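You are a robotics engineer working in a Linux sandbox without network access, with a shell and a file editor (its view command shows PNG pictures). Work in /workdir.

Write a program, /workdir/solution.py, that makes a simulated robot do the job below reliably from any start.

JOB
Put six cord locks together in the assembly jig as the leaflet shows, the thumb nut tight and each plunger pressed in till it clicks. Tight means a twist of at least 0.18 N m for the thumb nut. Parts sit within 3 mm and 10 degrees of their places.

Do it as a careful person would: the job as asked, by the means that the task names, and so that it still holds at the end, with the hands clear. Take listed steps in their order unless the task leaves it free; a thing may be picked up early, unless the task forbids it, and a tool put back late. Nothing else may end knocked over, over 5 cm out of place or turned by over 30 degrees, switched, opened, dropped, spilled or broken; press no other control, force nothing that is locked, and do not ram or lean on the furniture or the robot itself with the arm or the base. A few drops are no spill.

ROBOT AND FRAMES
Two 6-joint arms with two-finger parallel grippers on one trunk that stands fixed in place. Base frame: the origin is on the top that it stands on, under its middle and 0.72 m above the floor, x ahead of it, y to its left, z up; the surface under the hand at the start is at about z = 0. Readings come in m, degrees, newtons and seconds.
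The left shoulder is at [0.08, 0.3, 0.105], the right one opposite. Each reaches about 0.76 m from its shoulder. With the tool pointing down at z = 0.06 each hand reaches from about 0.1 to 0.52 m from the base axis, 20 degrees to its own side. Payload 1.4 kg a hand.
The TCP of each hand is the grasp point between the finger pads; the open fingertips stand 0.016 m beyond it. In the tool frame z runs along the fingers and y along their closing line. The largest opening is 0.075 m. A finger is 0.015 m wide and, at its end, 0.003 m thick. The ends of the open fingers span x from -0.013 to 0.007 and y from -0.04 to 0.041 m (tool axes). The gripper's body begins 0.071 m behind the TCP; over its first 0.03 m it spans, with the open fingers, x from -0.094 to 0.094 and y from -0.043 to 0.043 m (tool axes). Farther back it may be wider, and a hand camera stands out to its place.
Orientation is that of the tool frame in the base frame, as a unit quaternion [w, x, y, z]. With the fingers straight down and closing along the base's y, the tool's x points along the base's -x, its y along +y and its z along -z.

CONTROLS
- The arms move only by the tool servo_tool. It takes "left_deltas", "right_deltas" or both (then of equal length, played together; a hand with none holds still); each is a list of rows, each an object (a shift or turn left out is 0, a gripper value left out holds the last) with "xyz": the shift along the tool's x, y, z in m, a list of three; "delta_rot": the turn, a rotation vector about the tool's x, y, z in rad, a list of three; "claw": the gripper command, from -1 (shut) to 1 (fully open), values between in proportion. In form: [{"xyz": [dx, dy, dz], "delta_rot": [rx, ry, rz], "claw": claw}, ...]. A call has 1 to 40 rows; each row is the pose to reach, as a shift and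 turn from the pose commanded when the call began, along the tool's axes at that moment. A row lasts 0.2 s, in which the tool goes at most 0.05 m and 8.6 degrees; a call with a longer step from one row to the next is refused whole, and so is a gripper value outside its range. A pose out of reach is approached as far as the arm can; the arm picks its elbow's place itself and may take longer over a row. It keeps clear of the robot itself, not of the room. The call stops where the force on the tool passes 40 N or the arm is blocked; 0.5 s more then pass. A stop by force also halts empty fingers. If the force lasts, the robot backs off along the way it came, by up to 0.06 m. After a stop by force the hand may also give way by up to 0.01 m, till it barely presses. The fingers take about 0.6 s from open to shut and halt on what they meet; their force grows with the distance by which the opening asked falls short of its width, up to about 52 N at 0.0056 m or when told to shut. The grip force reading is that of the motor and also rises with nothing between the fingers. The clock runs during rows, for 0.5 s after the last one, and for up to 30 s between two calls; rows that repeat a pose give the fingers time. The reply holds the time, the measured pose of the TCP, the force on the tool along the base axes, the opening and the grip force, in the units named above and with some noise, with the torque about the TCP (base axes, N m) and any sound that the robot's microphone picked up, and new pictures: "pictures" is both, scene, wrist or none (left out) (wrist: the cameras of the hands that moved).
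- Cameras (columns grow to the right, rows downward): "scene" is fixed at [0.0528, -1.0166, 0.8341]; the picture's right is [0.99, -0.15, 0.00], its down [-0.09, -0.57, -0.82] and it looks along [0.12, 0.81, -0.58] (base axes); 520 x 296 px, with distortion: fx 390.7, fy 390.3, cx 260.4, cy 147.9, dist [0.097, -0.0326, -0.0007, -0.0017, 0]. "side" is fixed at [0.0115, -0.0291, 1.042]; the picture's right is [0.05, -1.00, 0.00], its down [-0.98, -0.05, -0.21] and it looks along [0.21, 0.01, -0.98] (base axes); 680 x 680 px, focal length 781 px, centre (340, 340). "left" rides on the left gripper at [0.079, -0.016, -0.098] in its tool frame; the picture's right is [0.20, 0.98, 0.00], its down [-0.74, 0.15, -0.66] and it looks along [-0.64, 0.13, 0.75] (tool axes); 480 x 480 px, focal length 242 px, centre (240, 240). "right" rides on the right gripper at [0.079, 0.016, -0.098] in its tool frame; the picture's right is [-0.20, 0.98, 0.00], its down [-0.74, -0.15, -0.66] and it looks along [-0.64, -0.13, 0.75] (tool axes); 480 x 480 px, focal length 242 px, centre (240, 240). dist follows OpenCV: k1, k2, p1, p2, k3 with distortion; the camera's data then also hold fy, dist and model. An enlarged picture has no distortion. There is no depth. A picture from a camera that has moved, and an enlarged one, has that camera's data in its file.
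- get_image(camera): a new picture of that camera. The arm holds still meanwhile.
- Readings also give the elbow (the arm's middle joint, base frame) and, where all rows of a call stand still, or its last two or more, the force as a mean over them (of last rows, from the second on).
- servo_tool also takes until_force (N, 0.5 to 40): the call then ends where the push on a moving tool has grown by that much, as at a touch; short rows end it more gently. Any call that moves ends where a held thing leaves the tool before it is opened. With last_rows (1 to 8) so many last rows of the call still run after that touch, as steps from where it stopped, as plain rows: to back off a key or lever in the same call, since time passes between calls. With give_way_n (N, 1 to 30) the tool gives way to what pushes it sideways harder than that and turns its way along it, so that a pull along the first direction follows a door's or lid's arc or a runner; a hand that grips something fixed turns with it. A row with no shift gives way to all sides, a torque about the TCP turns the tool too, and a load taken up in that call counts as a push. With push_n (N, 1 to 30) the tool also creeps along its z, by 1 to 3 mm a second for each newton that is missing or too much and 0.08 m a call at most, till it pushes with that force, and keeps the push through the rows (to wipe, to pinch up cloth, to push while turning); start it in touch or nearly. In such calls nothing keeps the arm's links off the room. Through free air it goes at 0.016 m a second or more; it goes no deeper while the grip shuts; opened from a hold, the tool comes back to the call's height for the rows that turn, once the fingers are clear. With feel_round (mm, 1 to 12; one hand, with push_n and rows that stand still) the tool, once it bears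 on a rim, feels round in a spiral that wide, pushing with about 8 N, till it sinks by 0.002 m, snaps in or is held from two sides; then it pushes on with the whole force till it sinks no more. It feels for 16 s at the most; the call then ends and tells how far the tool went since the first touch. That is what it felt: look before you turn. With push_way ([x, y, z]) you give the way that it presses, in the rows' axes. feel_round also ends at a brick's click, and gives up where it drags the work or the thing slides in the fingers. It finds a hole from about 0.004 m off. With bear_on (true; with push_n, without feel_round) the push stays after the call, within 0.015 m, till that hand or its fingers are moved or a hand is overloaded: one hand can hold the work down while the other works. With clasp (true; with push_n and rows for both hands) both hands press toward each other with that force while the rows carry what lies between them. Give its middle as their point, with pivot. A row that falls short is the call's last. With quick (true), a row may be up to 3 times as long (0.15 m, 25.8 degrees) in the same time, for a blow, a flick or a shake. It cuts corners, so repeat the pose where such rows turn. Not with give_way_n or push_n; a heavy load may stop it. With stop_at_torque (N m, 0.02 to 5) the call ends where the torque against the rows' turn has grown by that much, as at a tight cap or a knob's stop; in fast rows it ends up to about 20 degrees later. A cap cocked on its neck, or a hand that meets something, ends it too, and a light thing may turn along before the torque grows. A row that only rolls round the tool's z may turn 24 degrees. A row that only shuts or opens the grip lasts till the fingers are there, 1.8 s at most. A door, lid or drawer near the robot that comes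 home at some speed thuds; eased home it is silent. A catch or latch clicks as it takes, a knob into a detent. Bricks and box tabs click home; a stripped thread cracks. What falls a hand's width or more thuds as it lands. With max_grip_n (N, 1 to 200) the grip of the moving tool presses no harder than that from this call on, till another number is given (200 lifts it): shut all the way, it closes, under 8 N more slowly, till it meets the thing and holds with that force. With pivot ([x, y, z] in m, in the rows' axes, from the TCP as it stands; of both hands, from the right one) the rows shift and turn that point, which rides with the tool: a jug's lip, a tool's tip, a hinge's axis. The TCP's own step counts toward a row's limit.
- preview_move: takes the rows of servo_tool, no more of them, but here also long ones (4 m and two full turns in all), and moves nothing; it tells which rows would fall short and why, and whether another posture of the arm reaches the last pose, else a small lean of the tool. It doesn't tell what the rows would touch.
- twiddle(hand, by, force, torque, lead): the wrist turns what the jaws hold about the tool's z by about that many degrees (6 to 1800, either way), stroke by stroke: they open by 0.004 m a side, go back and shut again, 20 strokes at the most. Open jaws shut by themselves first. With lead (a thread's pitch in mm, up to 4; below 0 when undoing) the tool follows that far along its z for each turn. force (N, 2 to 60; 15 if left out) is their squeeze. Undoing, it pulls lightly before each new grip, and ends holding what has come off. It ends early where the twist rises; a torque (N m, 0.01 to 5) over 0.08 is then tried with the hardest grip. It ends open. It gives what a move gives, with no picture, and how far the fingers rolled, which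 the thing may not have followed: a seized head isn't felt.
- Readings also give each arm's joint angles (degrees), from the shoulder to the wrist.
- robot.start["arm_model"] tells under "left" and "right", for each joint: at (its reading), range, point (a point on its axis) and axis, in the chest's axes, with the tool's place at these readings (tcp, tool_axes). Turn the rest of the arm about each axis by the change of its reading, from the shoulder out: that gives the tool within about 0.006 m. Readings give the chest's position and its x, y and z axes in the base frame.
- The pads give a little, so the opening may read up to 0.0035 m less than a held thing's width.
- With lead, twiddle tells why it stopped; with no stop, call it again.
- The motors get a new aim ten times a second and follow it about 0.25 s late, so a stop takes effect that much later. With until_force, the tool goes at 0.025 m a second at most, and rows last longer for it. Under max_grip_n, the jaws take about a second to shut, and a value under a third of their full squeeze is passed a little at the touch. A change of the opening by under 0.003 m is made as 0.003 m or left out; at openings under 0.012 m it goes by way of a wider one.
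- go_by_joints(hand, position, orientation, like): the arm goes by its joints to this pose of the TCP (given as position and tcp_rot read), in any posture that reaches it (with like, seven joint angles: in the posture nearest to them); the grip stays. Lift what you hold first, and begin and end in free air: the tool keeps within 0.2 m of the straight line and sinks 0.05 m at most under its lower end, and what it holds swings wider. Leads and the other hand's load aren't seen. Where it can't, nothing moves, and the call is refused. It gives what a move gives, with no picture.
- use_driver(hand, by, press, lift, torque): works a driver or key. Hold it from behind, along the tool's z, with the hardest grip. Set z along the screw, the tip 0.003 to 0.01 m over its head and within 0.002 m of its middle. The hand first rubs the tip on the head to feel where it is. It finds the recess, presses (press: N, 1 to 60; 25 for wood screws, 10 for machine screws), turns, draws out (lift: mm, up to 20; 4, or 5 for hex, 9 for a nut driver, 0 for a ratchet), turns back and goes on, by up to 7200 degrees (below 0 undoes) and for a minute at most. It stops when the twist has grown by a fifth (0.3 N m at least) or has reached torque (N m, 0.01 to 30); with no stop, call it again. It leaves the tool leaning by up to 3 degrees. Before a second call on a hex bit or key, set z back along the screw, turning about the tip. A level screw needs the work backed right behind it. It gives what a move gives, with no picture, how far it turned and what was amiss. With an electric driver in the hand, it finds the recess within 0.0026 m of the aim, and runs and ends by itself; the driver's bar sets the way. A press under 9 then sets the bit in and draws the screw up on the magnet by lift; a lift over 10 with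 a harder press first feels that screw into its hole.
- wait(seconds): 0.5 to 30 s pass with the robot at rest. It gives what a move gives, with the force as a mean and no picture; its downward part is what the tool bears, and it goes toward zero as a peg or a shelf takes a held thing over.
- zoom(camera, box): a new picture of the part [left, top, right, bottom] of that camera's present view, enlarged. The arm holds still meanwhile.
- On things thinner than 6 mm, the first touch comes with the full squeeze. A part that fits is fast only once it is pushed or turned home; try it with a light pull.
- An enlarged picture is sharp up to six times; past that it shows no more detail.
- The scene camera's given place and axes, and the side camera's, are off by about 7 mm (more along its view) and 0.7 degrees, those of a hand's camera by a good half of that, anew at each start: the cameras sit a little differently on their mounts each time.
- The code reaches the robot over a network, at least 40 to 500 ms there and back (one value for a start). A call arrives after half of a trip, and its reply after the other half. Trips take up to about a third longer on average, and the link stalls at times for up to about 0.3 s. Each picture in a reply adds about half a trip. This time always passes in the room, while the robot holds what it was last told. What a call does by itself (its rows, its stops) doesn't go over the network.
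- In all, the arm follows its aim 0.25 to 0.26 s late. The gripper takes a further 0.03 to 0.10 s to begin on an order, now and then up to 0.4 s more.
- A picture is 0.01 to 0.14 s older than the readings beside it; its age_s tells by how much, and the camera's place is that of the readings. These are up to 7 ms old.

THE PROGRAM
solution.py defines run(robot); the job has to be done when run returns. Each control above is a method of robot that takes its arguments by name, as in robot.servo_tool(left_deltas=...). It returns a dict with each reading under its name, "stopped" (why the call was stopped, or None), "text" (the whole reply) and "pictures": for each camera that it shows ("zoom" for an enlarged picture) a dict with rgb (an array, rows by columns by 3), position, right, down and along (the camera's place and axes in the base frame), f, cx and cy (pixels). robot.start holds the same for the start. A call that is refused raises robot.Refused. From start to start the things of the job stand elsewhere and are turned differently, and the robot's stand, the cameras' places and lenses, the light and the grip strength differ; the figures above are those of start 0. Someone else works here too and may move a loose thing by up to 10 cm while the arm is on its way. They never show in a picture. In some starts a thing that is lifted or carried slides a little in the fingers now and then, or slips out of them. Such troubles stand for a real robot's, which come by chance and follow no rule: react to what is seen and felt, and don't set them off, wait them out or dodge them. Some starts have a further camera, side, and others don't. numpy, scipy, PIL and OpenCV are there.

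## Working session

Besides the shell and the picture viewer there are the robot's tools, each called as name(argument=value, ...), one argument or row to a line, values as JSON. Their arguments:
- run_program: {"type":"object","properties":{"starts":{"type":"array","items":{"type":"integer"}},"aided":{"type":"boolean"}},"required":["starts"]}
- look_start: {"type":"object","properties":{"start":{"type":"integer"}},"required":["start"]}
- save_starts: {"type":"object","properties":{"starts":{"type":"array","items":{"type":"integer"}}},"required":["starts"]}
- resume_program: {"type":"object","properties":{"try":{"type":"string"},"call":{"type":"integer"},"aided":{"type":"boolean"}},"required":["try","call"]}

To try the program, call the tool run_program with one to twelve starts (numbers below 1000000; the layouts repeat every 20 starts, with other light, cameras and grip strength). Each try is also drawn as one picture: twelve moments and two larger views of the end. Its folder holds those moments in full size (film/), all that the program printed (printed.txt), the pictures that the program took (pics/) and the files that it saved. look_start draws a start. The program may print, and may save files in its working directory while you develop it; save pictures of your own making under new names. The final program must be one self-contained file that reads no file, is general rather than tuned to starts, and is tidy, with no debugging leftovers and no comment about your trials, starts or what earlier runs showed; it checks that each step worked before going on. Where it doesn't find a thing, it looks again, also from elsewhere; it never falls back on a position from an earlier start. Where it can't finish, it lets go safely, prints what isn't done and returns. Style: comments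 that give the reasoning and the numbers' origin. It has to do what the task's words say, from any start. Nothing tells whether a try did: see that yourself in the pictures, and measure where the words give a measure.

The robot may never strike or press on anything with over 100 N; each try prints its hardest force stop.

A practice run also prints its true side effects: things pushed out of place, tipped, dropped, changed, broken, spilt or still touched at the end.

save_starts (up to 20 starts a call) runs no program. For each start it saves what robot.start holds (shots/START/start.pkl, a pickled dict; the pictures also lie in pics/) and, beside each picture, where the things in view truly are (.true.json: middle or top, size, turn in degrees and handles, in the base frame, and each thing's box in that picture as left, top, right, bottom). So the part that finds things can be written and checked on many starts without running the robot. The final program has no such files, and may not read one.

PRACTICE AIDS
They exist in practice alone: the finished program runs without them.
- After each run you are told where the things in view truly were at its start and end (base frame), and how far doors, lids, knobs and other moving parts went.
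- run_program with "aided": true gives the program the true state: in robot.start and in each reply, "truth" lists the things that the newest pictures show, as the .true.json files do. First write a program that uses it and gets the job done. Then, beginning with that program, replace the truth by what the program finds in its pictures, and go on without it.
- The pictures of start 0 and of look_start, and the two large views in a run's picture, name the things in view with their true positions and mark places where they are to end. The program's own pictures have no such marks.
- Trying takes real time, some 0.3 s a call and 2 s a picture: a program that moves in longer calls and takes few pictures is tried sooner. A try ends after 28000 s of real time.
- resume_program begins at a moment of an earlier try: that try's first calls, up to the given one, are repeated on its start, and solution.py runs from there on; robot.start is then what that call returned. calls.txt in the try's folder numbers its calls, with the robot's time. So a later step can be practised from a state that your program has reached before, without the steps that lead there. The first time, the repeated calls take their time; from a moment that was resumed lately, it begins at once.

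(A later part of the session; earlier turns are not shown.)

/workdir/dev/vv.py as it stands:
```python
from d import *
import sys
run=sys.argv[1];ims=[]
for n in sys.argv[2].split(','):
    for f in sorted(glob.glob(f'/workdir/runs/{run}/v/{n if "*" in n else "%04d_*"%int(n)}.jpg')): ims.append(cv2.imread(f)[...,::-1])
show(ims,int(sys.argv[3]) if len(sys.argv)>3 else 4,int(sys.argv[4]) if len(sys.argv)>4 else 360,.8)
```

View /workdir/v/a.png

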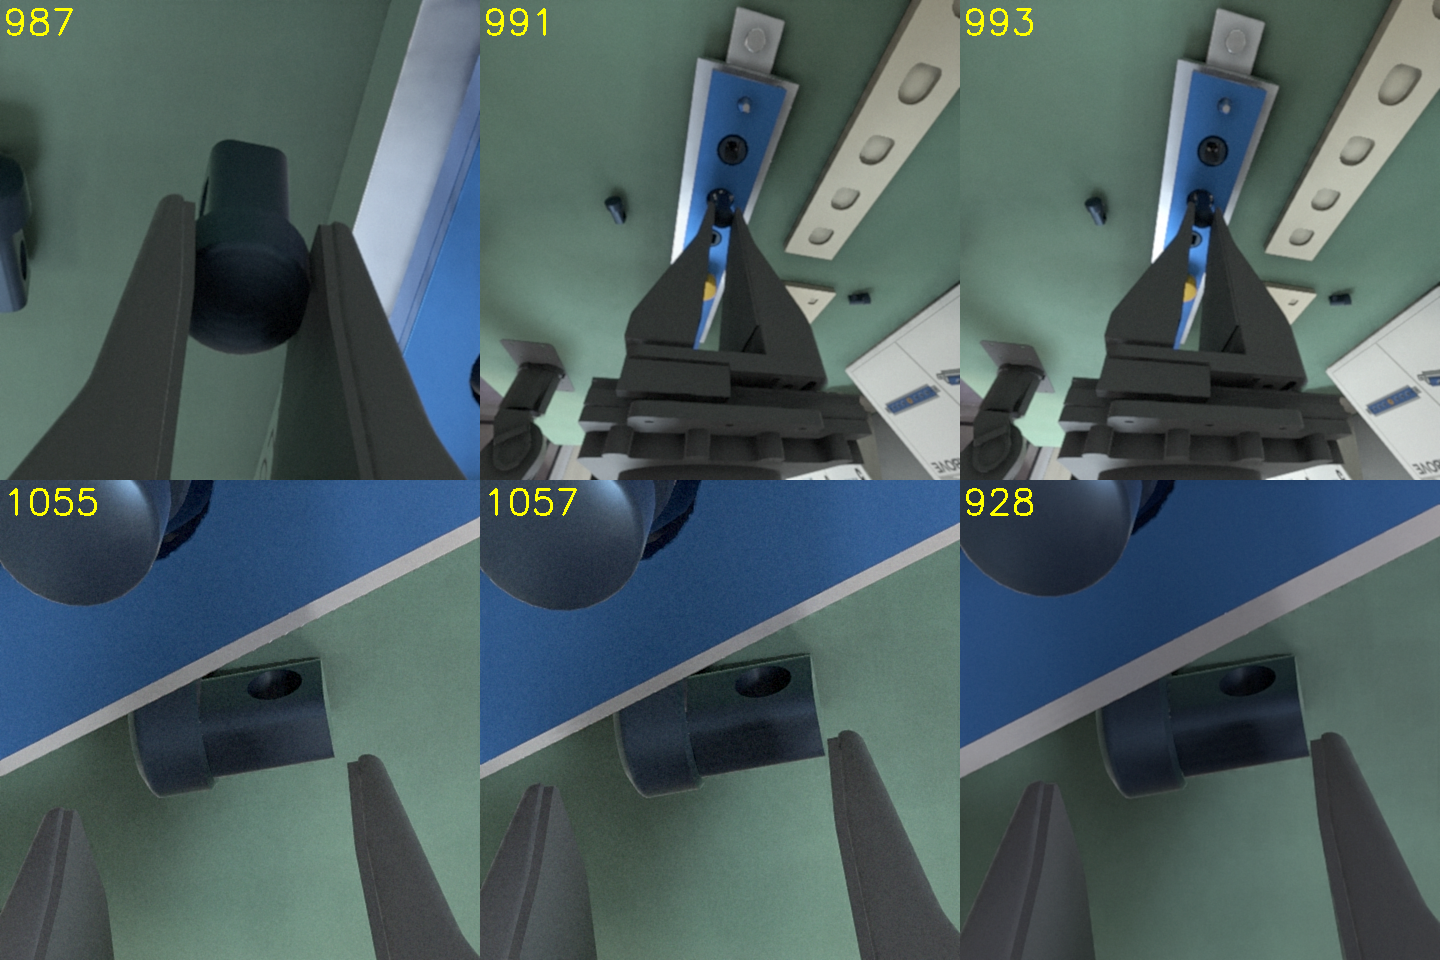

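```bash
cd /workdir/dev && ../lg 065_start7054 900 980 'lag\|track\|line'; ../lg 065_start7054 1255 1640 'lag\|track\|press\|down\|inspect' | tail -42; python3 vv.py 065_start7054 '954,977,1002,1123,1248,1247' 4 360
```

```text
903 down [0.62 -0.19 -0.23]
908 hold 6.00 0.71 [0.79 -0.16 -0.01] [-0. -0. -0.]
915 at [-0.41 -0.43 -0.46] -2.50
921 socket 0.28
921 move spring [51.61 -124.01 5. ] 5.47 left True [0. 0. 1.]
931 down [-0.99 0.5 -0.31]
938 hold 6.20 0.66 [-0.2 0.62 -0.03] [-0. 0. 0.]
949 at [-0.34 0.74 0.58] 0.20
954 socket 0.19
954 move plunger [308.39 50.11 6.05] 24.91 right False [-0.99 0. 0.1 ]
962 down [-0.26 0.57 0.34]
968 hold 11.40 0.94 [0.25 -0.32 -0.05] [1.7 0.34 1.83]
977 inspect [130.01 109.99 11.29] 0.00 ('plunger', ([130.93, 106.65, 10.6 ]), (0.0), np.float64(0.85))
977 move plunger [130.93 106.65 10.6 ] 2.42 left True [-0. 0. 1.]
1309 line [-0.87 1.68 0.91] [0.29 -0.16 0.01]
1311 line [0.46 0.7 -0.24] [0.15 -0.01 0.1 ]
1313 line [0.68 -0.03 -0.85] [0.02 -0.03 0.15]
1315 line [0.13 -0.49 -0.6 ] [-0.18 0.24 -0.23]
1316 at [-0.44 -0.16 -0.5 ] 1.40
1321 head 22.75 0.84
1337 head 21.25 0.81
1337 move plunger [306.99 -28.78 6.05] 26.28 right False [-0.99 0. 0.1 ]
1353 hold 11.60 0.81 [-0.16 -0.24 -0.02] [2.6 -0.11 0.76]
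1363 move plunger [141.76 95.57 10.6 ] 3.04 left True [-0. 0. 1.]
1381 hold 11.30 0.96 [0. 0.11 -0. ] [-0.45 -0.38 0.86]
1385 line [0.92 1.4 -0.12] [0.28 -0.07 0.33]
1387 line [0.36 -0.29 -0.6 ] [0.08 -0. 0.29]
1388 at [-0.47 0.22 -0.28] 0.40
1393 head 23.25 0.73
1410 head 21.75 0.80
1410 move plunger [443.14 -2.3 6.05] 34.02 right False [-0.99 -0. 0.1 ]
1423 hold 11.40 0.91 [1.03 -0.46 -0.24] [-2.04 2.26 -1.03]
1431 move plunger [169.56 10.51 6.05] 27.86 left False [-0.99 0. 0.1 ]
1448 hold 11.40 0.88 [0.08 1.85 -0.24] [0.6 0.4 3.12]
1462 move plunger [140.09 101.14 10.6 ] 3.24 left True [-0. 0. 1.]
1481 hold 11.60 0.97 [-0.73 0.28 -0.06] [-0.2 0.5 1.52]
1485 line [1.07 0.95 0.04] [0.06 -0. -0.04]
1487 line [0.23 0.26 -0.26] [0.07 0.09 -0.25]
1488 at [0.37 -0.57 0.12] 4.40
1493 head 22.50 0.79
1508 head 21.75 0.76
1508 move plunger [468.37 -182.12 6.05] 27.13 right False [-0.99 -0. 0.1 ]
1523 hold 11.20 0.67 [0.11 -0.29 0.07] [-0.47 1.58 -2.97]
1533 move plunger [148.09 -82.46 10.6 ] 2.58 right True [0. 0. 1.]
1551 hold 11.40 0.99 [-0.4 -0.62 -0.04] [-0.47 0.35 -2.72]
1555 line [-0.49 -0. 0.89] [-0.27 0.06 -0.11]
1556 at [0.96 0.28 -1.76] 3.90
1561 head 23.50 0.58
1576 head 22.50 0.63
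1576 move plunger [357.07 351.77 10.6 ] 5.58 left True [-0. 0. 1.]
1593 hold 11.20 0.96 [-0.74 0.08 0.01] [-0.28 -0.79 1.45]
1597 line [0.19 1.65 -1.77] [0.26 -0.14 -0.15]
1599 line [0.36 0.17 -0.42] [-0.04 -0.16 -0.11]
1600 at [0.18 -0.34 0.78] 3.30
1606 head 23.50 0.64
1623 head 22.25 0.70
```

View /workdir/v/a.png

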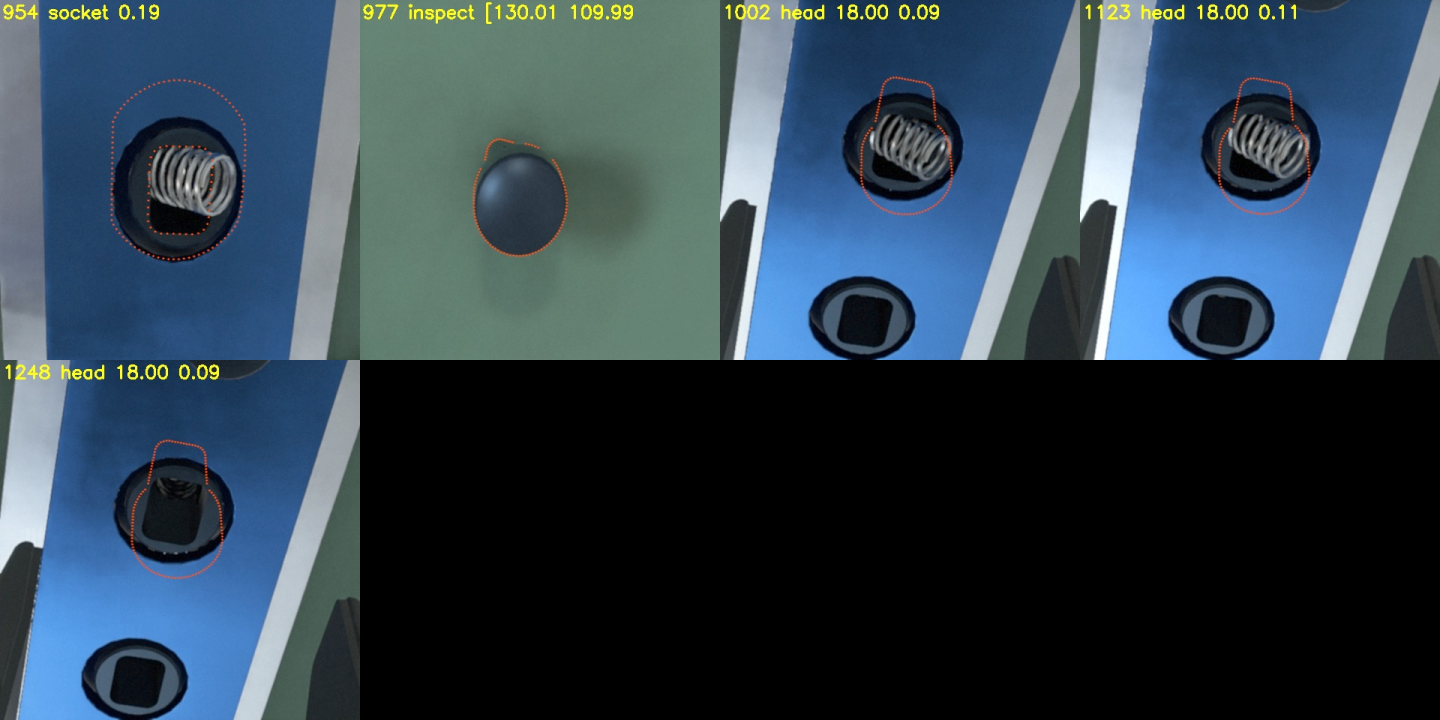

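```bash
cd /workdir && ls && wc -l src/* && cat src/m_job.py
```

```text
build.py
dev
exp
lg
mem.txt
mont.py
pics
runs
sc
shots
solution.py
src
src_bak_032
src_bak_035
src_bak_042
src_bak_044
src_bak_048
src_bak_052
src_bak_056
src_bak_057
start0
tr
v
    19 src/a_head.py
   125 src/b_geometry.py
    55 src/c_body.py
   226 src/d_arm.py
   113 src/e_view.py
   242 src/f_calib.py
   121 src/g_shapes.py
   249 src/h_parts.py
   238 src/i_scene.py
   286 src/j_plan.py
   243 src/k_bench.py
   219 src/l_hands.py
   345 src/m_job.py
  2481 total
# ---------------------------------------------------------------------------------------------
# The job
# ---------------------------------------------------------------------------------------------

MOUTH = SEAT + COLLAR       # the height of a seated ball's socket
KNURL = 38                  # fingertips at this height hold the nut all its way down the stud
# Where each kind of part is let go over its place: the yaws that fit, and heights with their costs.
RELEASES = {BALL: ((90, 270), ((SEAT + .5, 0), (SEAT + 3, 10))),      # a ball that drops may roll
            BAR: ((0, 180), ((BAR_TOP, 0),)),
            NUT: (range(0, 360, 15), ((STUD_TIP - 7, 0),)),
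            SPRING: (range(90, 450, 15), ((MOUTH + .5, 0), (MOUTH + 2.5, 2))),
            PLUNGER: ((90, 270), ((MOUTH - 6, 0),))}
RESTS = {BALL: SEAT, BAR: BAR_TOP, NUT: STUD_TIP - 7, SPRING: SEAT - 3, PLUNGER: MOUTH - 6}
PATIENCE = 16       # so many things may go wrong before the next part is done


class Job(Bench):
    def __init__(self, robot):
        super().__init__(robot)
        self.luck = np.random.default_rng(0)
        self.checks = {BALL: self.ball_sits, BAR: self.bar_sits, NUT: self.nut_sits,
                       SPRING: self.spring_sits, PLUNGER: self.plunger_sits}
        self.fasteners = {NUT: self.screw_down, PLUNGER: self.press_in}

    def do(self):
        patience, fewest = 3, np.inf
        while left := len(self.left_to_do()):
            if self.scene and left < fewest:
                patience, fewest = PATIENCE, left
            try:
                self.step()
                note('CHECKPOINT', self)
            except Trouble as trouble:
                note('TROUBLE', trouble)
                patience -= trouble.gravity
                if patience <= 0:
                    raise
                print(f'Having another go: {trouble}.')

    def step(self):
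        """Works on the first thing in the leaflet that isn't done. The balls get a last look before
        the bar goes on; a bar that has fallen on them is laid aside for that."""
        if not self.scene:
            self.get_bearings()
            return
        verb, shape, station = self.left_to_do()[0]
        if verb == 'fasten':
            self.fasten(self.fitted(shape)[station])
            return
        if shape is BAR and not any(map(self.scene.hides_balls, self.loose(BAR))):
            for ball in self.fitted(BALL).values():
                self.check_seat(ball)
        self.bring(shape)

    # -- the books --

    def parts(self, shape):
        return [part for part in self.scene.parts if part.shape is shape] if self.scene else []

    def loose(self, shape):
        return [part for part in self.parts(shape) if not part.fitted]

    def fitted(self, shape):
        return {part.station: part for part in self.parts(shape) if part.fitted}

    def vacant(self, shape):
        return [station for station in PLACES[shape] if station not in self.fitted(shape)]

    def left_to_do(self):
        return ([('fasten', shape, station) for shape in self.fasteners
                 for station, part in self.fitted(shape).items() if not part.fast]
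                + [('fit', shape, station) for shape in PLACES for station in self.vacant(shape)])

    def seat(self, shape, station):
        return self.scene.jig @ flat(0, station, RELEASES[shape][0][0] * DEG, RESTS[shape])

    def has_arrived(self, part, station):
        """Whatever went before, only a look decides whether a part is in its place."""
        with suppress(Trouble):
            if self.checks[part.shape](self.seat(part.shape, station), part):
                part.place, part.station = self.seat(part.shape, station), station
                return True
        return False

    def check_seat(self, part):
        if not self.has_arrived(part, part.station):
            part.station = None
            self.find_again(part)
            raise Trouble(f'a {part.shape.name} has left its place')

    # -- getting parts to the jig --

    def next_part(self, shape):
        if not self.loose(shape):
            self.comb()
        if not self.loose(shape):
            raise Trouble(f'no {shape.name} is to be found', PATIENCE / 2)
        return min(self.loose(shape), key=lambda part: 1000 * (part.failures // 2)
                   + min(length(part.middle - origin(arm.tool)) for arm in self.arms))

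    def plan(self, part):
        """The next move toward the nearest vacant place; after failures others count too."""
        jig, (yaws, heights) = self.scene.jig, RELEASES[part.shape]
        strays = [other.middle for other in self.scene.parts if not other.fitted and other is not part]
        places = sorted(self.vacant(part.shape), key=lambda y: length(carry(jig, y * Y)[0] - part.middle)
                        + 1000 * any(length((carry(jig, y * Y)[0] - stray)[:2]) < 18 for stray in strays))
        goals = [(jig @ flat(0, y, yaw * DEG, z), cost)
                 for y in places[:1 + int(part.failures)] for yaw in yaws for z, cost in heights]
        for _ in range(8):
            move = Transfer(self.scene, self.arms, part, goals, self.luck).plan()
            note('move', part.shape.name, part.middle, move.cost, move.arm.hand, move.last, part.place[2, :3])
            self.make_way_for(move.arm)
            ends = move.arm.joints_for(np.array([part.place, move.release]) @ move.grip)
            if all(map(move.arm.allows_posture, ends)):
                return move
        raise Trouble(f"the robot's body is in the way of the {part.shape.name}")

    def bring(self, shape):
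        """Makes one move with one part, and finds out where that has left it."""
        part, hand = self.next_part(shape), None
        try:
            hand = Carry(self, part, self.plan(part))
            hand.pick()
            if hand.move.last:
                hand.insert()
            else:
                hand.set_down()
        except Trouble:
            part.failures += 1
            if hand:
                with suppress(Trouble):
                    hand.give_up()
                self.account_for(hand)
            else:
                self.find_again(part)
            raise
        part.failures += 1 if hand.move.last else .25
        self.account_for(hand)
        if not part.fitted and (hand.move.last or part.failures > 4):
            raise Trouble(f"the {shape.name} hasn't stayed as it was put")

    def account_for(self, hand):
        part = hand.part
        station = round((inverse(self.scene.jig) @ hand.move.release)[1, 3])
        if hand.move.last and hand.picked_at is not None and self.has_arrived(part, station):
            part.fast = part.shape is PLUNGER and hand.arm.heard_click
            return
        self.find_again(part)
        # A spring that slipped may have dropped into any socket.
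        if part.shape is SPRING and SPRING in self.missing():
            if any(self.has_arrived(part, station) for station in self.vacant(SPRING)):
                self.scene.parts.append(part)

    # -- checking that a part sits in its place --

    def stand_over(self, point, part, yaws=range(0, 360, 30)):
        """Brings a hand upright over a point of the jig, best with its camera looking along it.
        Returns the arm and the pose in which its fingertips would be at the point."""
        yaws, choices = np.array(yaws) * DEG, []
        tools = flat(*point[:2], yaw_of(self.scene.jig) + yaws, point[2] + TIP) @ TOOL_DOWN
        for arm in self.arms:
            costs = (hand_cost(self.scene, self.scene.solids([part]), arm, tools, 0 * yaws)
                     + 6 * abs(np.cos(yaws)) + abs(arm.joints_for(tools) - arm.joints).max(1))
            choices += [(cost, arm, tool) for cost, tool in zip(costs, tools) if np.isfinite(cost)]
        for _, arm, tool in sorted(choices, key=lambda choice: choice[0])[:4]:
            with suppress(Trouble):
                self.travel(arm, arm.joints_for(raised(tool, 14)), 36)
                return arm, tool
        raise Trouble(f'no hand gets over the {part.shape.name}')

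    def jig_view(self, arm, point):
        """A close-up of a point on the jig, set right by the jig's rims."""
        correction = self.calibration.locate(arm.view())
        view = arm.close_up(point, 42)
        view.camera = correction @ view.camera
        return view

    def measure(self, arm, shape, place, reach):
        """How far a part in the jig is shifted from a pose (infinitely if it isn't seen), and how far
        turned. The jig holds it sideways, so what the picture leaves open is put down to its height."""
        view = self.jig_view(arm, carry(place, shape.middle)[0])
        found = match(view, shape, [place], reach, .3)[0][1]
        share, found = refine(view, shape, found, [10, 10, 20] if shape is BALL else [.01] * 3, .3)
        note('measure', share, origin(found) - origin(place), rotation_vector(found @ inverse(place)) / DEG, view=(view, shape, found))
        return (np.where(share > .4, origin(found) - origin(place), np.inf),
                rotation_vector(found @ inverse(place)))

    def ball_sits(self, seat, ball):
        """The pocket lets a ball's flats turn by 8 degrees. Two views aslant can outvote a doubtful one."""
        def looks_right(arm):
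            off, turned = self.measure(arm, BALL, seat, 5)
            return length(off) < 2.5 and length(turned[:2]) < 5.5 * DEG and abs(turned[2]) < 10 * DEG

        sides = unit(Z + np.outer([.6, -.6], seat[:3, 1]))
        return (looks_right(self.stand_over(origin(seat) + COLLAR * Z, ball)[0])
                or all(looks_right(self.face(origin(seat), side)) for side in sides))

    def bar_sits(self, seat, bar):
        view = self.stand_over(origin(seat) + 16 * Z, bar)[0].view()
        self.calibration.locate(view)
        share, found = refine(view, BAR, seat, [2, 2, 2], 1)
        note('bar', share, carry(found - seat, np.outer(PINS, Y)).ravel(), view=(view, BAR, found))
        return share > .4 and length(carry(found - seat, np.outer(PINS, Y))).max() < 3

    def nut_sits(self, seat, nut):
        """On the stud at any height, from just started to tight."""
        arm, _ = self.stand_over(origin(seat) + 16 * Z, nut)
        off, _ = self.measure(arm, NUT, raised(seat, -3), 7)
        return length(off[:2]) < 2 and abs(off[2]) < 6

    def spring_sits(self, seat, _):
        for side in (Z, unit(Z + .2 * seat[:3, 0]), unit(Z - .2 * seat[:3, 0])):
            mouth = origin(at_height(seat, MOUTH))
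            view = self.jig_view(self.face(mouth, side), mouth)
            note('socket', coil_contrast(view, at_height(seat, SEAT)), view=(view, BALL, at_height(seat, SEAT)))
            if coil_contrast(view, at_height(seat, SEAT)) > .15:
                return True
        return False

    def plunger_sits(self, seat, plunger):
        """A head that doesn't show clearly in its place may only be leaning, so the fingers feel for it."""
        def look():
            top = origin(seat) + PLUNGER_LENGTH * Z
            view = self.jig_view(self.stand_over(top, plunger)[0], top - 5 * Z)
            note('head', *head_height(view, seat), view=(view, PLUNGER, at_height(seat, head_height(view, seat)[0])))
            return head_height(view, seat)

        height, contrast = look()
        return (contrast > .4 and 19 < height < MOUTH - 4
                or self.stand_up(seat, plunger) and look()[0] < MOUTH - 2.5)

    def stand_up(self, seat, plunger):
        """A ball that has rolled in its pocket comes upright when its plunger is pinched both ways.
        Tells whether the fingers felt the plunger's round head both times."""
        def pinch(yaws):
            arm, tool = self.stand_over(origin(at_height(seat, PIN_TIP)), plunger, yaws)
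            arm.reach(tool)
            arm.set_fingers(0, 45)
            note('pinch', arm.gap, origin(arm.tool) - origin(tool))
            felt = 10 < arm.gap < 13
            arm.set_fingers(36)
            arm.reach(raised(tool, HOVER))
            return felt

        return pinch([90, 270]) and pinch([0, 180])

    # -- fastening --

    def fasten(self, part):
        try:
            self.fasteners[part.shape](part)
        finally:
            self.check_seat(part)

    def stroke(self, arm, nut):
        """Postures round the stud, clockwise from above, as far as the wrist and the room allow."""
        yaws = np.arange(0, 360, 7.5) * DEG
        joints = arm.joints_for(self.scene.jig @ flat(0, 0, yaws, KNURL + TIP) @ TOOL_DOWN)
        joints = joints[np.argsort(-joints[:, 5])]
        room = arm_room(self.scene, self.scene.solids([nut]), arm, joints, 36)
        blocked = (joint_room(joints) < 5 * DEG) | (room < 12)
        return max(np.split(joints, np.flatnonzero(blocked)), key=len)[1:]

    def screw_down(self, nut):
        """Runs the nut down with a light grip, which slips once it seats, and then tightens it."""
        arm = max(self.arms,
                  key=lambda arm: len(self.stroke(arm, nut)) - length(origin(arm.tool) - nut.middle) / 50)
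        stroke = self.stroke(arm, nut)

        def grip_anew(squeeze):
            arm.set_fingers(36)
            arm.follow(stroke[abs(stroke[:, 5] - arm.joints[5]).argmin()::-1])
            arm.settle(arm.tool_at(stroke[0]), .8)
            arm.set_fingers(0, squeeze)
            if not 22 < arm.gap < 28:
                raise Trouble("the thumb nut isn't on its stud")

        def runs_freely():
            grip_anew(14)
            for piece in np.array_split(stroke[1:], 2):
                arm.send(piece, stop_at_torque=.1)
                note('stroke', arm.twist, arm.gap, arm.stopped)
                if arm.stopped or arm.twist > .16:
                    return False
            return True

        def tightens():
            """The reading holds up to 0.12 N m of the joint's friction, so 0.38 leaves a margin over 0.18."""
            grip_anew(45)
            twists = []
            for joints in np.linspace(stroke[0], stroke[8], 25)[1:]:
                arm.send(joints[None])
                twists.append(arm.twist)
                note('tight', arm.joints[5] / DEG, twists[-1])
                if sum(twists[-2:]) / 2 > .38:
                    return True
            return False

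        self.travel(arm, arm.joints_for(raised(arm.tool_at(stroke[0]), HOVER)), 36, without=[nut])
        arm.reach(arm.tool_at(stroke[0]))
        try:
            if not any(not runs_freely() and tightens() for _ in range(16)):
                raise Trouble("the thumb nut doesn't get tight")
        finally:
            arm.set_fingers(36)
            arm.reach(raised(arm.tool, HOVER))
        nut.place = at_height(nut.place, BAR_TOP)
        if self.measure(arm, NUT, nut.place, 5)[0][2] > 3:
            raise Trouble("the thumb nut isn't down on the bar")
        nut.fast = True

    def press_in(self, plunger):
        """Presses on a plunger with the shut fingertips, a little harder each time, till it clicks.
        It lets off if the plunger leans away, before its ball can roll over."""
        arm, tool = self.stand_over(origin(plunger.place) + PLUNGER_LENGTH * Z, plunger)
        arm.set_fingers(0, 20)
        tool = inverse(self.calibration.locate(arm.view())) @ tool
        arm.settle(raised(tool, 5), 1)
        arm.heard_click, aim = False, raised(tool, -3)
        for force in range(0, 37, 3):
            joints = arm.joints_for(aim)
            arm.send((joints - force * give_under_push(joints))[None])
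            drift = carry(arm.tool - tool, TIP * Z)[0] * [1, 1, 0]
            note('press', force, carry(arm.tool - tool, TIP * Z)[0], arm.force, arm.heard_click)
            if arm.heard_click or arm.stopped or length(drift) > 3.5:
                break
            aim = shift(-drift) @ aim
        arm.send(arm.joints_for(np.array([tool, raised(tool, 14)])))
        plunger.fast = arm.heard_click
        if not plunger.fast:
            raise Trouble("the plunger hasn't clicked", 2)


def run(robot):
    job = Job(robot)
    try:
        job.do()
        print('All six cord locks are put together.')
    except Trouble as trouble:
        left = [f'{verb} the {shape.name} {station} mm along the jig'
                for verb, shape, station in job.left_to_do()]
        print(f"Stopped: {trouble}. Still to do: {', '.join(left)}.")
    for arm in job.arms * 4:    # an arm that is held up tries another way
        with suppress(Trouble):
            job.park(arm)
```

```bash
cd /workdir && cat src/h_parts.py
```

```text
# ---------------------------------------------------------------------------------------------
# Telling parts apart in a close-up, and finding how they lie
# ---------------------------------------------------------------------------------------------

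SHRINK = 3      # silhouettes are compared at a third of the picture's size
UNSEEN = (.4, 0, 0)     # cues that count neither for a part nor against it
COIL = np.vstack([circle(*ring, 100) for ring in zip(*grid([2.8, 3.1, 3.35], np.linspace(-4.7, 4.7, 36)))])


def orientations(yaw_step, yaw_range, *rests):
    yaws = turn(Z, np.arange(0, yaw_range, yaw_step) * DEG)
    return [yaw @ turn(Y, tilt * DEG) @ turn(Z, spin * DEG) for tilt, spin in rests for yaw in yaws]


# The ways in which each part can lie, as tilt and spin about its own axis. A ball stops anywhere.
WAYS_TO_LIE = {
    BALL: orientations(15, 180, (0, 0), (180, 0))
    + orientations(24, 360, *itertools.product((60, 90, 120, 150), (0, 45, 90, 135))),
    PLUNGER: orientations(12, 360, (84, 0), (79, 90)) + orientations(20, 180, (0, 0), (180, 0)),
    SPRING: orientations(1, 1, (0, 0)) + orientations(6, 180, (90, 0)),
    NUT: orientations(1, 1, (0, 0), (180, 0)) + orientations(15, 360, (50, 0), (90, 0))}


def shrunk(image):
    return cv2.resize(image.astype(np.float32), None, fx=1 / SHRINK, fy=1 / SHRINK,
                      interpolation=cv2.INTER_AREA)


def cues(view, shape, point):
    """What the silhouettes are compared with. The first layer is near 1 where the picture looks like
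    this kind of part. For a spring the others give the way the wire runs, else the dark holes."""
    red, blue, light = view.tints(1.5)
    body, clear = ramp(red - blue, .5, .7), view.open_part(.3) > 0
    if shape is SPRING:     # steel takes on any colour, but its wire makes a fine pattern
        scale = view.scale(point)
        sharp = view.tints(.12 * scale)[2]
        fine = sharp - smooth(sharp, .3 * scale)
        grey = ramp(smooth(red + np.maximum(blue, 0) / 4, .3 * scale), .03, .09)
        over_bar = ramp(smooth(blueness(view), 2 * scale), .05, .2) * ramp(smooth(light, .3 * scale), -1, -.6)
        body = (ramp(smooth(np.minimum(abs(fine), .06), .22 * scale), .015, .03) * (1 - body)
                * np.maximum(grey, over_bar))
        down, right = np.gradient(fine)
        grain = (right + 1j * down) ** 2
        strength = body / (smooth(abs(grain), .25 * scale) + 1e-9)
        layers = [body] + [strength * smooth(part, .25 * scale) for part in (grain.real, grain.imag)]
    else:
        if shape is not NUT:
            body = ramp(blue - np.maximum(red, 0) / 2, .08, .18) * ramp(blue - red, .85, .7)
            body = np.maximum(body, ramp(light, -1.3, -1.8))
        usual = np.percentile(np.r_[light[(body > .5) & clear], -1], 60)
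        gaps = cv2.morphologyEx(body, cv2.MORPH_CLOSE, np.ones((int(7 * view.scale(point)) | 1,) * 2)) - body
        layers = [body, np.maximum(ramp(light - usual, -.4, -.9), gaps), 0 * body]
    return shrunk(np.where(clear[..., None], np.dstack(layers), UNSEEN))


def stencil(view, shape, place):
    """The weights that score the cues for a part in this pose, and the corner of their box."""
    outlines = [pixels for _, pixels in shape.outlines(view, place)]
    width = int(1.5 * view.scale(origin(place)) / SHRINK + .5)
    corner = np.floor(np.vstack(outlines).min(0) / SHRINK) - width
    size = (np.ceil(np.vstack(outlines).max(0) / SHRINK) + width + 1 - corner).astype(int)[::-1]

    def filled(polygons):
        layer = np.zeros(size * SHRINK, np.uint8)
        for polygon in polygons:
            cv2.fillConvexPoly(layer, (polygon - corner * SHRINK).round().astype(np.int32), 1)
        return shrunk(layer)

    body = filled(outlines)
    band = cv2.dilate(body, disc(width)) - body
    if shape is SPRING:
        wire = carry(place, COIL)
        order = np.argsort(-length(wire - origin(view.camera)))     # near turns hide far ones
        normals = view.normals(wire, np.cross(place[:3, 2], wire - origin(place))) @ [1, 1j]
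        columns, rows = ((view.pixels(wire) + .5) / SHRINK - corner).astype(int)[order].T
        grain = np.zeros(size, complex)
        grain[rows, columns] = normals[order] ** 2
        weights = np.dstack([abs(grain), grain.real, grain.imag]) * [.4, .7, .7] / abs(grain).sum()
    else:
        holes = filled([view.pixels(carry(place, rim)) for rim in shape.open_mouths(view, place, .05)])
        weights = np.dstack([body - holes, 2 * holes - body * (shape is BALL), 0 * body]) / body.sum()
    weights[..., 0] -= band / band.sum() * (.4 if shape is SPRING else .7)
    return weights.astype(np.float32), corner


def along_sight(view, shape, place, expected, doubt):
    """A picture tells no depth. This puts a part on its line of sight where its middle is nearest
    to the expected one; the doubt about that is so many times greater sideways than in height."""
    middle = carry(place, shape.middle)[0]
    sight = unit(middle - origin(view.camera))
    weighted = sight * [1, 1, doubt ** 2]
    return shift(sight * (weighted @ (expected - middle)) / (weighted @ sight)) @ place


def match(view, shape, places, reach, doubt, ranked=True):
    """Slides each pose's silhouette over the picture, by so many mm at most.
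    Returns (score, pose), best first; a good match scores about 0.8."""
    point, found = carry(places[0], shape.middle)[0], []
    layers, steps = cues(view, shape, point), int(reach * view.scale(point) / SHRINK)
    for place in places:
        weights, corner = stencil(view, shape, place)
        window = cv2.warpAffine(layers, np.c_[np.eye(2), steps - corner],
                                np.add(weights.shape[1::-1], 2 * steps), borderValue=UNSEEN)
        _, score, _, at = cv2.minMaxLoc(cv2.matchTemplate(window, weights, cv2.TM_CCORR))
        middle = carry(place, shape.middle)[0]
        slide = view.camera[:3, :2] @ np.subtract(at, steps) * SHRINK / view.scale(middle)
        found.append((score, along_sight(view, shape, shift(slide) @ place, middle, doubt)))
        if ranked and found[0][0] < .15:   # nothing of the kind is there, however it lies
            break
    return sorted(found, key=lambda entry: -entry[0] * ranked)


def refine(view, shape, place, spread, doubt, axes=np.eye(3)):
    """Moves a pose till the part's edges lie on the picture's. The spread tells how far it may
    turn about the axes (degrees). Returns the share of edges that fit, and the pose."""
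    middle = carry(place, shape.middle)[0]
    pivot, scale = pose(axes, middle), view.scale(middle)
    local, sight = inverse(pivot) @ place, unit(middle - origin(view.camera))
    weighted = sight * [1, 1, doubt ** 2]
    sideways = np.eye(3) - np.outer(sight, weighted) / (weighted @ sight) * (shape is not BAR)

    def changed(six):
        return shift(sideways @ six[3:]) @ pivot @ nudge(six * [1, 1, 1, 0, 0, 0]) @ local

    red, blue, light = view.tints(1)
    tints = np.dstack([red, blue, light])
    outside = np.hypot(red, blue - .4) + light / 2      # rises from navy to all that lies around
    if shape is NUT:
        outside = blue - red
    elif shape is BAR:
        outside = (view.rgb[..., 0].astype(np.float32) - view.rgb[..., 2]) / 200
    clear, change = view.open_part(.8), np.zeros(6)
    for reach in np.geomspace(max(1.2 * scale, 8), max(.3 * scale, 2), 5):
        points, normals, outer = shape.edges(view, place)
        pixels = view.pixels(carry(place, points))
        offsets, rise = steepest_rise(outside, pixels, normals, reach)
        offsets += .15 * scale * (shape is not BAR)     # a round part's rim mirrors what is behind it
        if not outer.all():
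            face = np.median(sample(tints, pixels + .8 * scale * normals)[~outer], 0)
            # The nut's bore mirrors any colour; in a ball only what is darker than its face is a hole.
            unlike = length(tints - face) if shape is NUT else np.maximum(face[2] - light, -.1)
            inner = steepest_rise(np.exp(-unlike), pixels, normals, reach)
            offsets, rise = np.where(outer, (offsets, rise), inner)
        seen, shown = pixels + offsets[:, None] * normals, sample(clear, pixels) == 1
        good = shown & (rise > .02)

        def misfits(six):
            pixels = view.pixels(carry(changed(six), points))
            return ((pixels - seen) * normals).sum(1)[good] / (reach / 3)

        change = solve(misfits, change, np.zeros(6), np.r_[np.multiply(spread, DEG), 5, 5, 5])
        place = changed(change)
    return (abs(misfits(change)) < 2).sum() / max(shown.sum(), 30), place


def laid_down(shape, turns, point, floor):
    """The part in these orientations with its middle over the point, resting on that floor."""
    lowest = (turns[:, 2, :3] @ shape.points.T).min(1)
    return shift(np.c_[point[:2] - carry(turns, shape.middle)[:, 0, :2], floor - lowest]) @ turns


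def refine_any_spin(view, shape, place, *limits):
    """A plunger's head hides most of its stem, so its spin is tried all round."""
    spins = np.arange(-80, 90, 20) if shape is PLUNGER else np.zeros(1)
    fits = [refine(view, shape, start, *limits) for start in place @ turn(Z, spins * DEG)]
    return fits[np.argmax([share for share, _ in fits] - abs(spins) ** .3 / 50)]


def settled(view, shape, place, doubt):
    """Refines the pose of a part that rests on something level."""
    if shape is SPRING:     # it has no clean outline
        return .7, place
    if shape is BALL:
        share, place = refine(view, shape, place, [10, 10, 20], doubt)
        up = max((place[:3, 2], place[:3, 1], -place[:3, 1]), key=lambda axis: axis[2])
        if up[2] < np.cos(10 * DEG):
            return share, place
        # It stands on its foot or lies on a flat.
        place = turn(unit(np.cross(up, Z)), np.arccos(min(up[2], 1)), origin(place)) @ place
    fit = refine_any_spin if abs(place[2, 2]) > .9 else refine
    return fit(view, shape, place, [.01, .01, .01 if shape is NUT else 20], doubt)


def recognise(view, point, floor, reach, credible):
    """The shape and pose of the part that lies near a point, and the share of its edges that fit."""
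    found = [(score, shape, place) for shape, ways in WAYS_TO_LIE.items() for score, place
             in match(view, shape, laid_down(shape, np.array(ways), point, floor), reach, 30)
             if score > .6 and credible(view, shape, place)]        # other things score 0.5 at most
    found.sort(key=lambda entry: -entry[0])
    best, best_score = (None, None, 0), 0
    for score, shape, place in found[:12]:
        if score > found[0][0] - .05:
            share, place = settled(view, shape, place, 30)
            if score + share / 2 > best_score:
                best, best_score = (shape, place, share), score + share / 2
    return best


def crossing(views, points):
    """Where the lines of sight to these points come closest; if in doubt, near the points."""
    sights = unit(points - np.array([origin(view.camera) for view in views]))
    weights = 1.02 * np.eye(3) - sights[:, :, None] * sights[:, None]
    return np.linalg.solve(weights.sum(0), np.einsum('nij,nj->i', weights, points))


def rolled_ball(views, point):
    """The pose of a ball that lies anyhow. One view may show just a sliver of a hole, so thousands
    of orientations are tried on views from all sides: first by the holes, then by the outline too."""
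    turns, scores = pose(Rotation.random(20000, random_state=0).as_matrix()), 0
    middles = np.array([origin(match(view, GLOBE, [shift(point)], 8, 1)[0][1]) for view in views])
    for view, middle in zip(views, middles):
        dark, places = cues(view, BALL, middle)[..., 1], shift(middle) @ turns
        for rim, weight in zip(BALL.mouths, (2, 1, 1)):
            centre = rim.mean(0)
            facing = turns[:, :3, :3] @ unit(centre) @ unit(origin(view.camera) - middle)
            within, around = (sample(dark, view.pixels(carry(places, centre + (rim[::3] - centre) * size))
                                     / SHRINK).mean(1) for size in (.6, 1.4))
            scores += weight * np.maximum(facing, 0) * (within - around - .3)
    turns = turns[np.argsort(-scores)[:200]]
    for _ in range(2):
        places = shift(crossing(views, middles)) @ turns
        fits = [match(view, BALL, places, 4, 1, ranked=False) for view in views]
        best = np.argsort(-np.sum([[score for score, _ in fit] for fit in fits], 0))[:40]
        turns, middles = turns[best], np.array([origin(fit[best[0]][1]) for fit in fits])
    return shift(crossing(views, middles)) @ turns[0]


def coil_contrast(view, ball):
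    """How clearly the top turn of a spring shows as a bright ring deep in a ball's socket."""
    x, y = grid(np.arange(-2.4, 2.5, .2), np.arange(-1.2, 1.3, .2))
    rings = np.array([circle(radius, 2) for radius in (3.15, 1.2, 3.9)])
    rings = rings[:, None] + np.c_[x, y, 0 * x][:, None]
    sight = carry(inverse(ball), origin(view.camera))[0]
    shown = (abs(rings[2] + (COLLAR - 2) * sight / sight[2])[..., :2] < SOCKET).all(-1)
    light = view.tints(.12 * view.scale(origin(ball)))[2]
    wire, inside, outside = sample(light, view.pixels(carry(ball, rings)))
    contrast = np.clip(wire - np.maximum(np.median(inside, 1)[:, None], outside), -.5, .5)
    return ((contrast * shown).sum(1) / np.maximum(shown.sum(1), 20)).max()


def head_height(view, plunger):
    """How high a plunger's lower end stands, by how much of the blue bar its head hides, and how
    clearly the head's rim shows."""
    heights = np.arange(18, 33, .25)
    places = shift(np.outer(heights - plunger[2, 3], Z)) @ plunger
    inside, outside = (sample(blueness(view), view.pixels(carry(places, circle(radius, 19.6))))
                       for radius in (5.7, 7))
    contrast = gaussian_filter1d((outside - inside).mean(1), 2)
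    return heights[contrast.argmax()], contrast.max()
```

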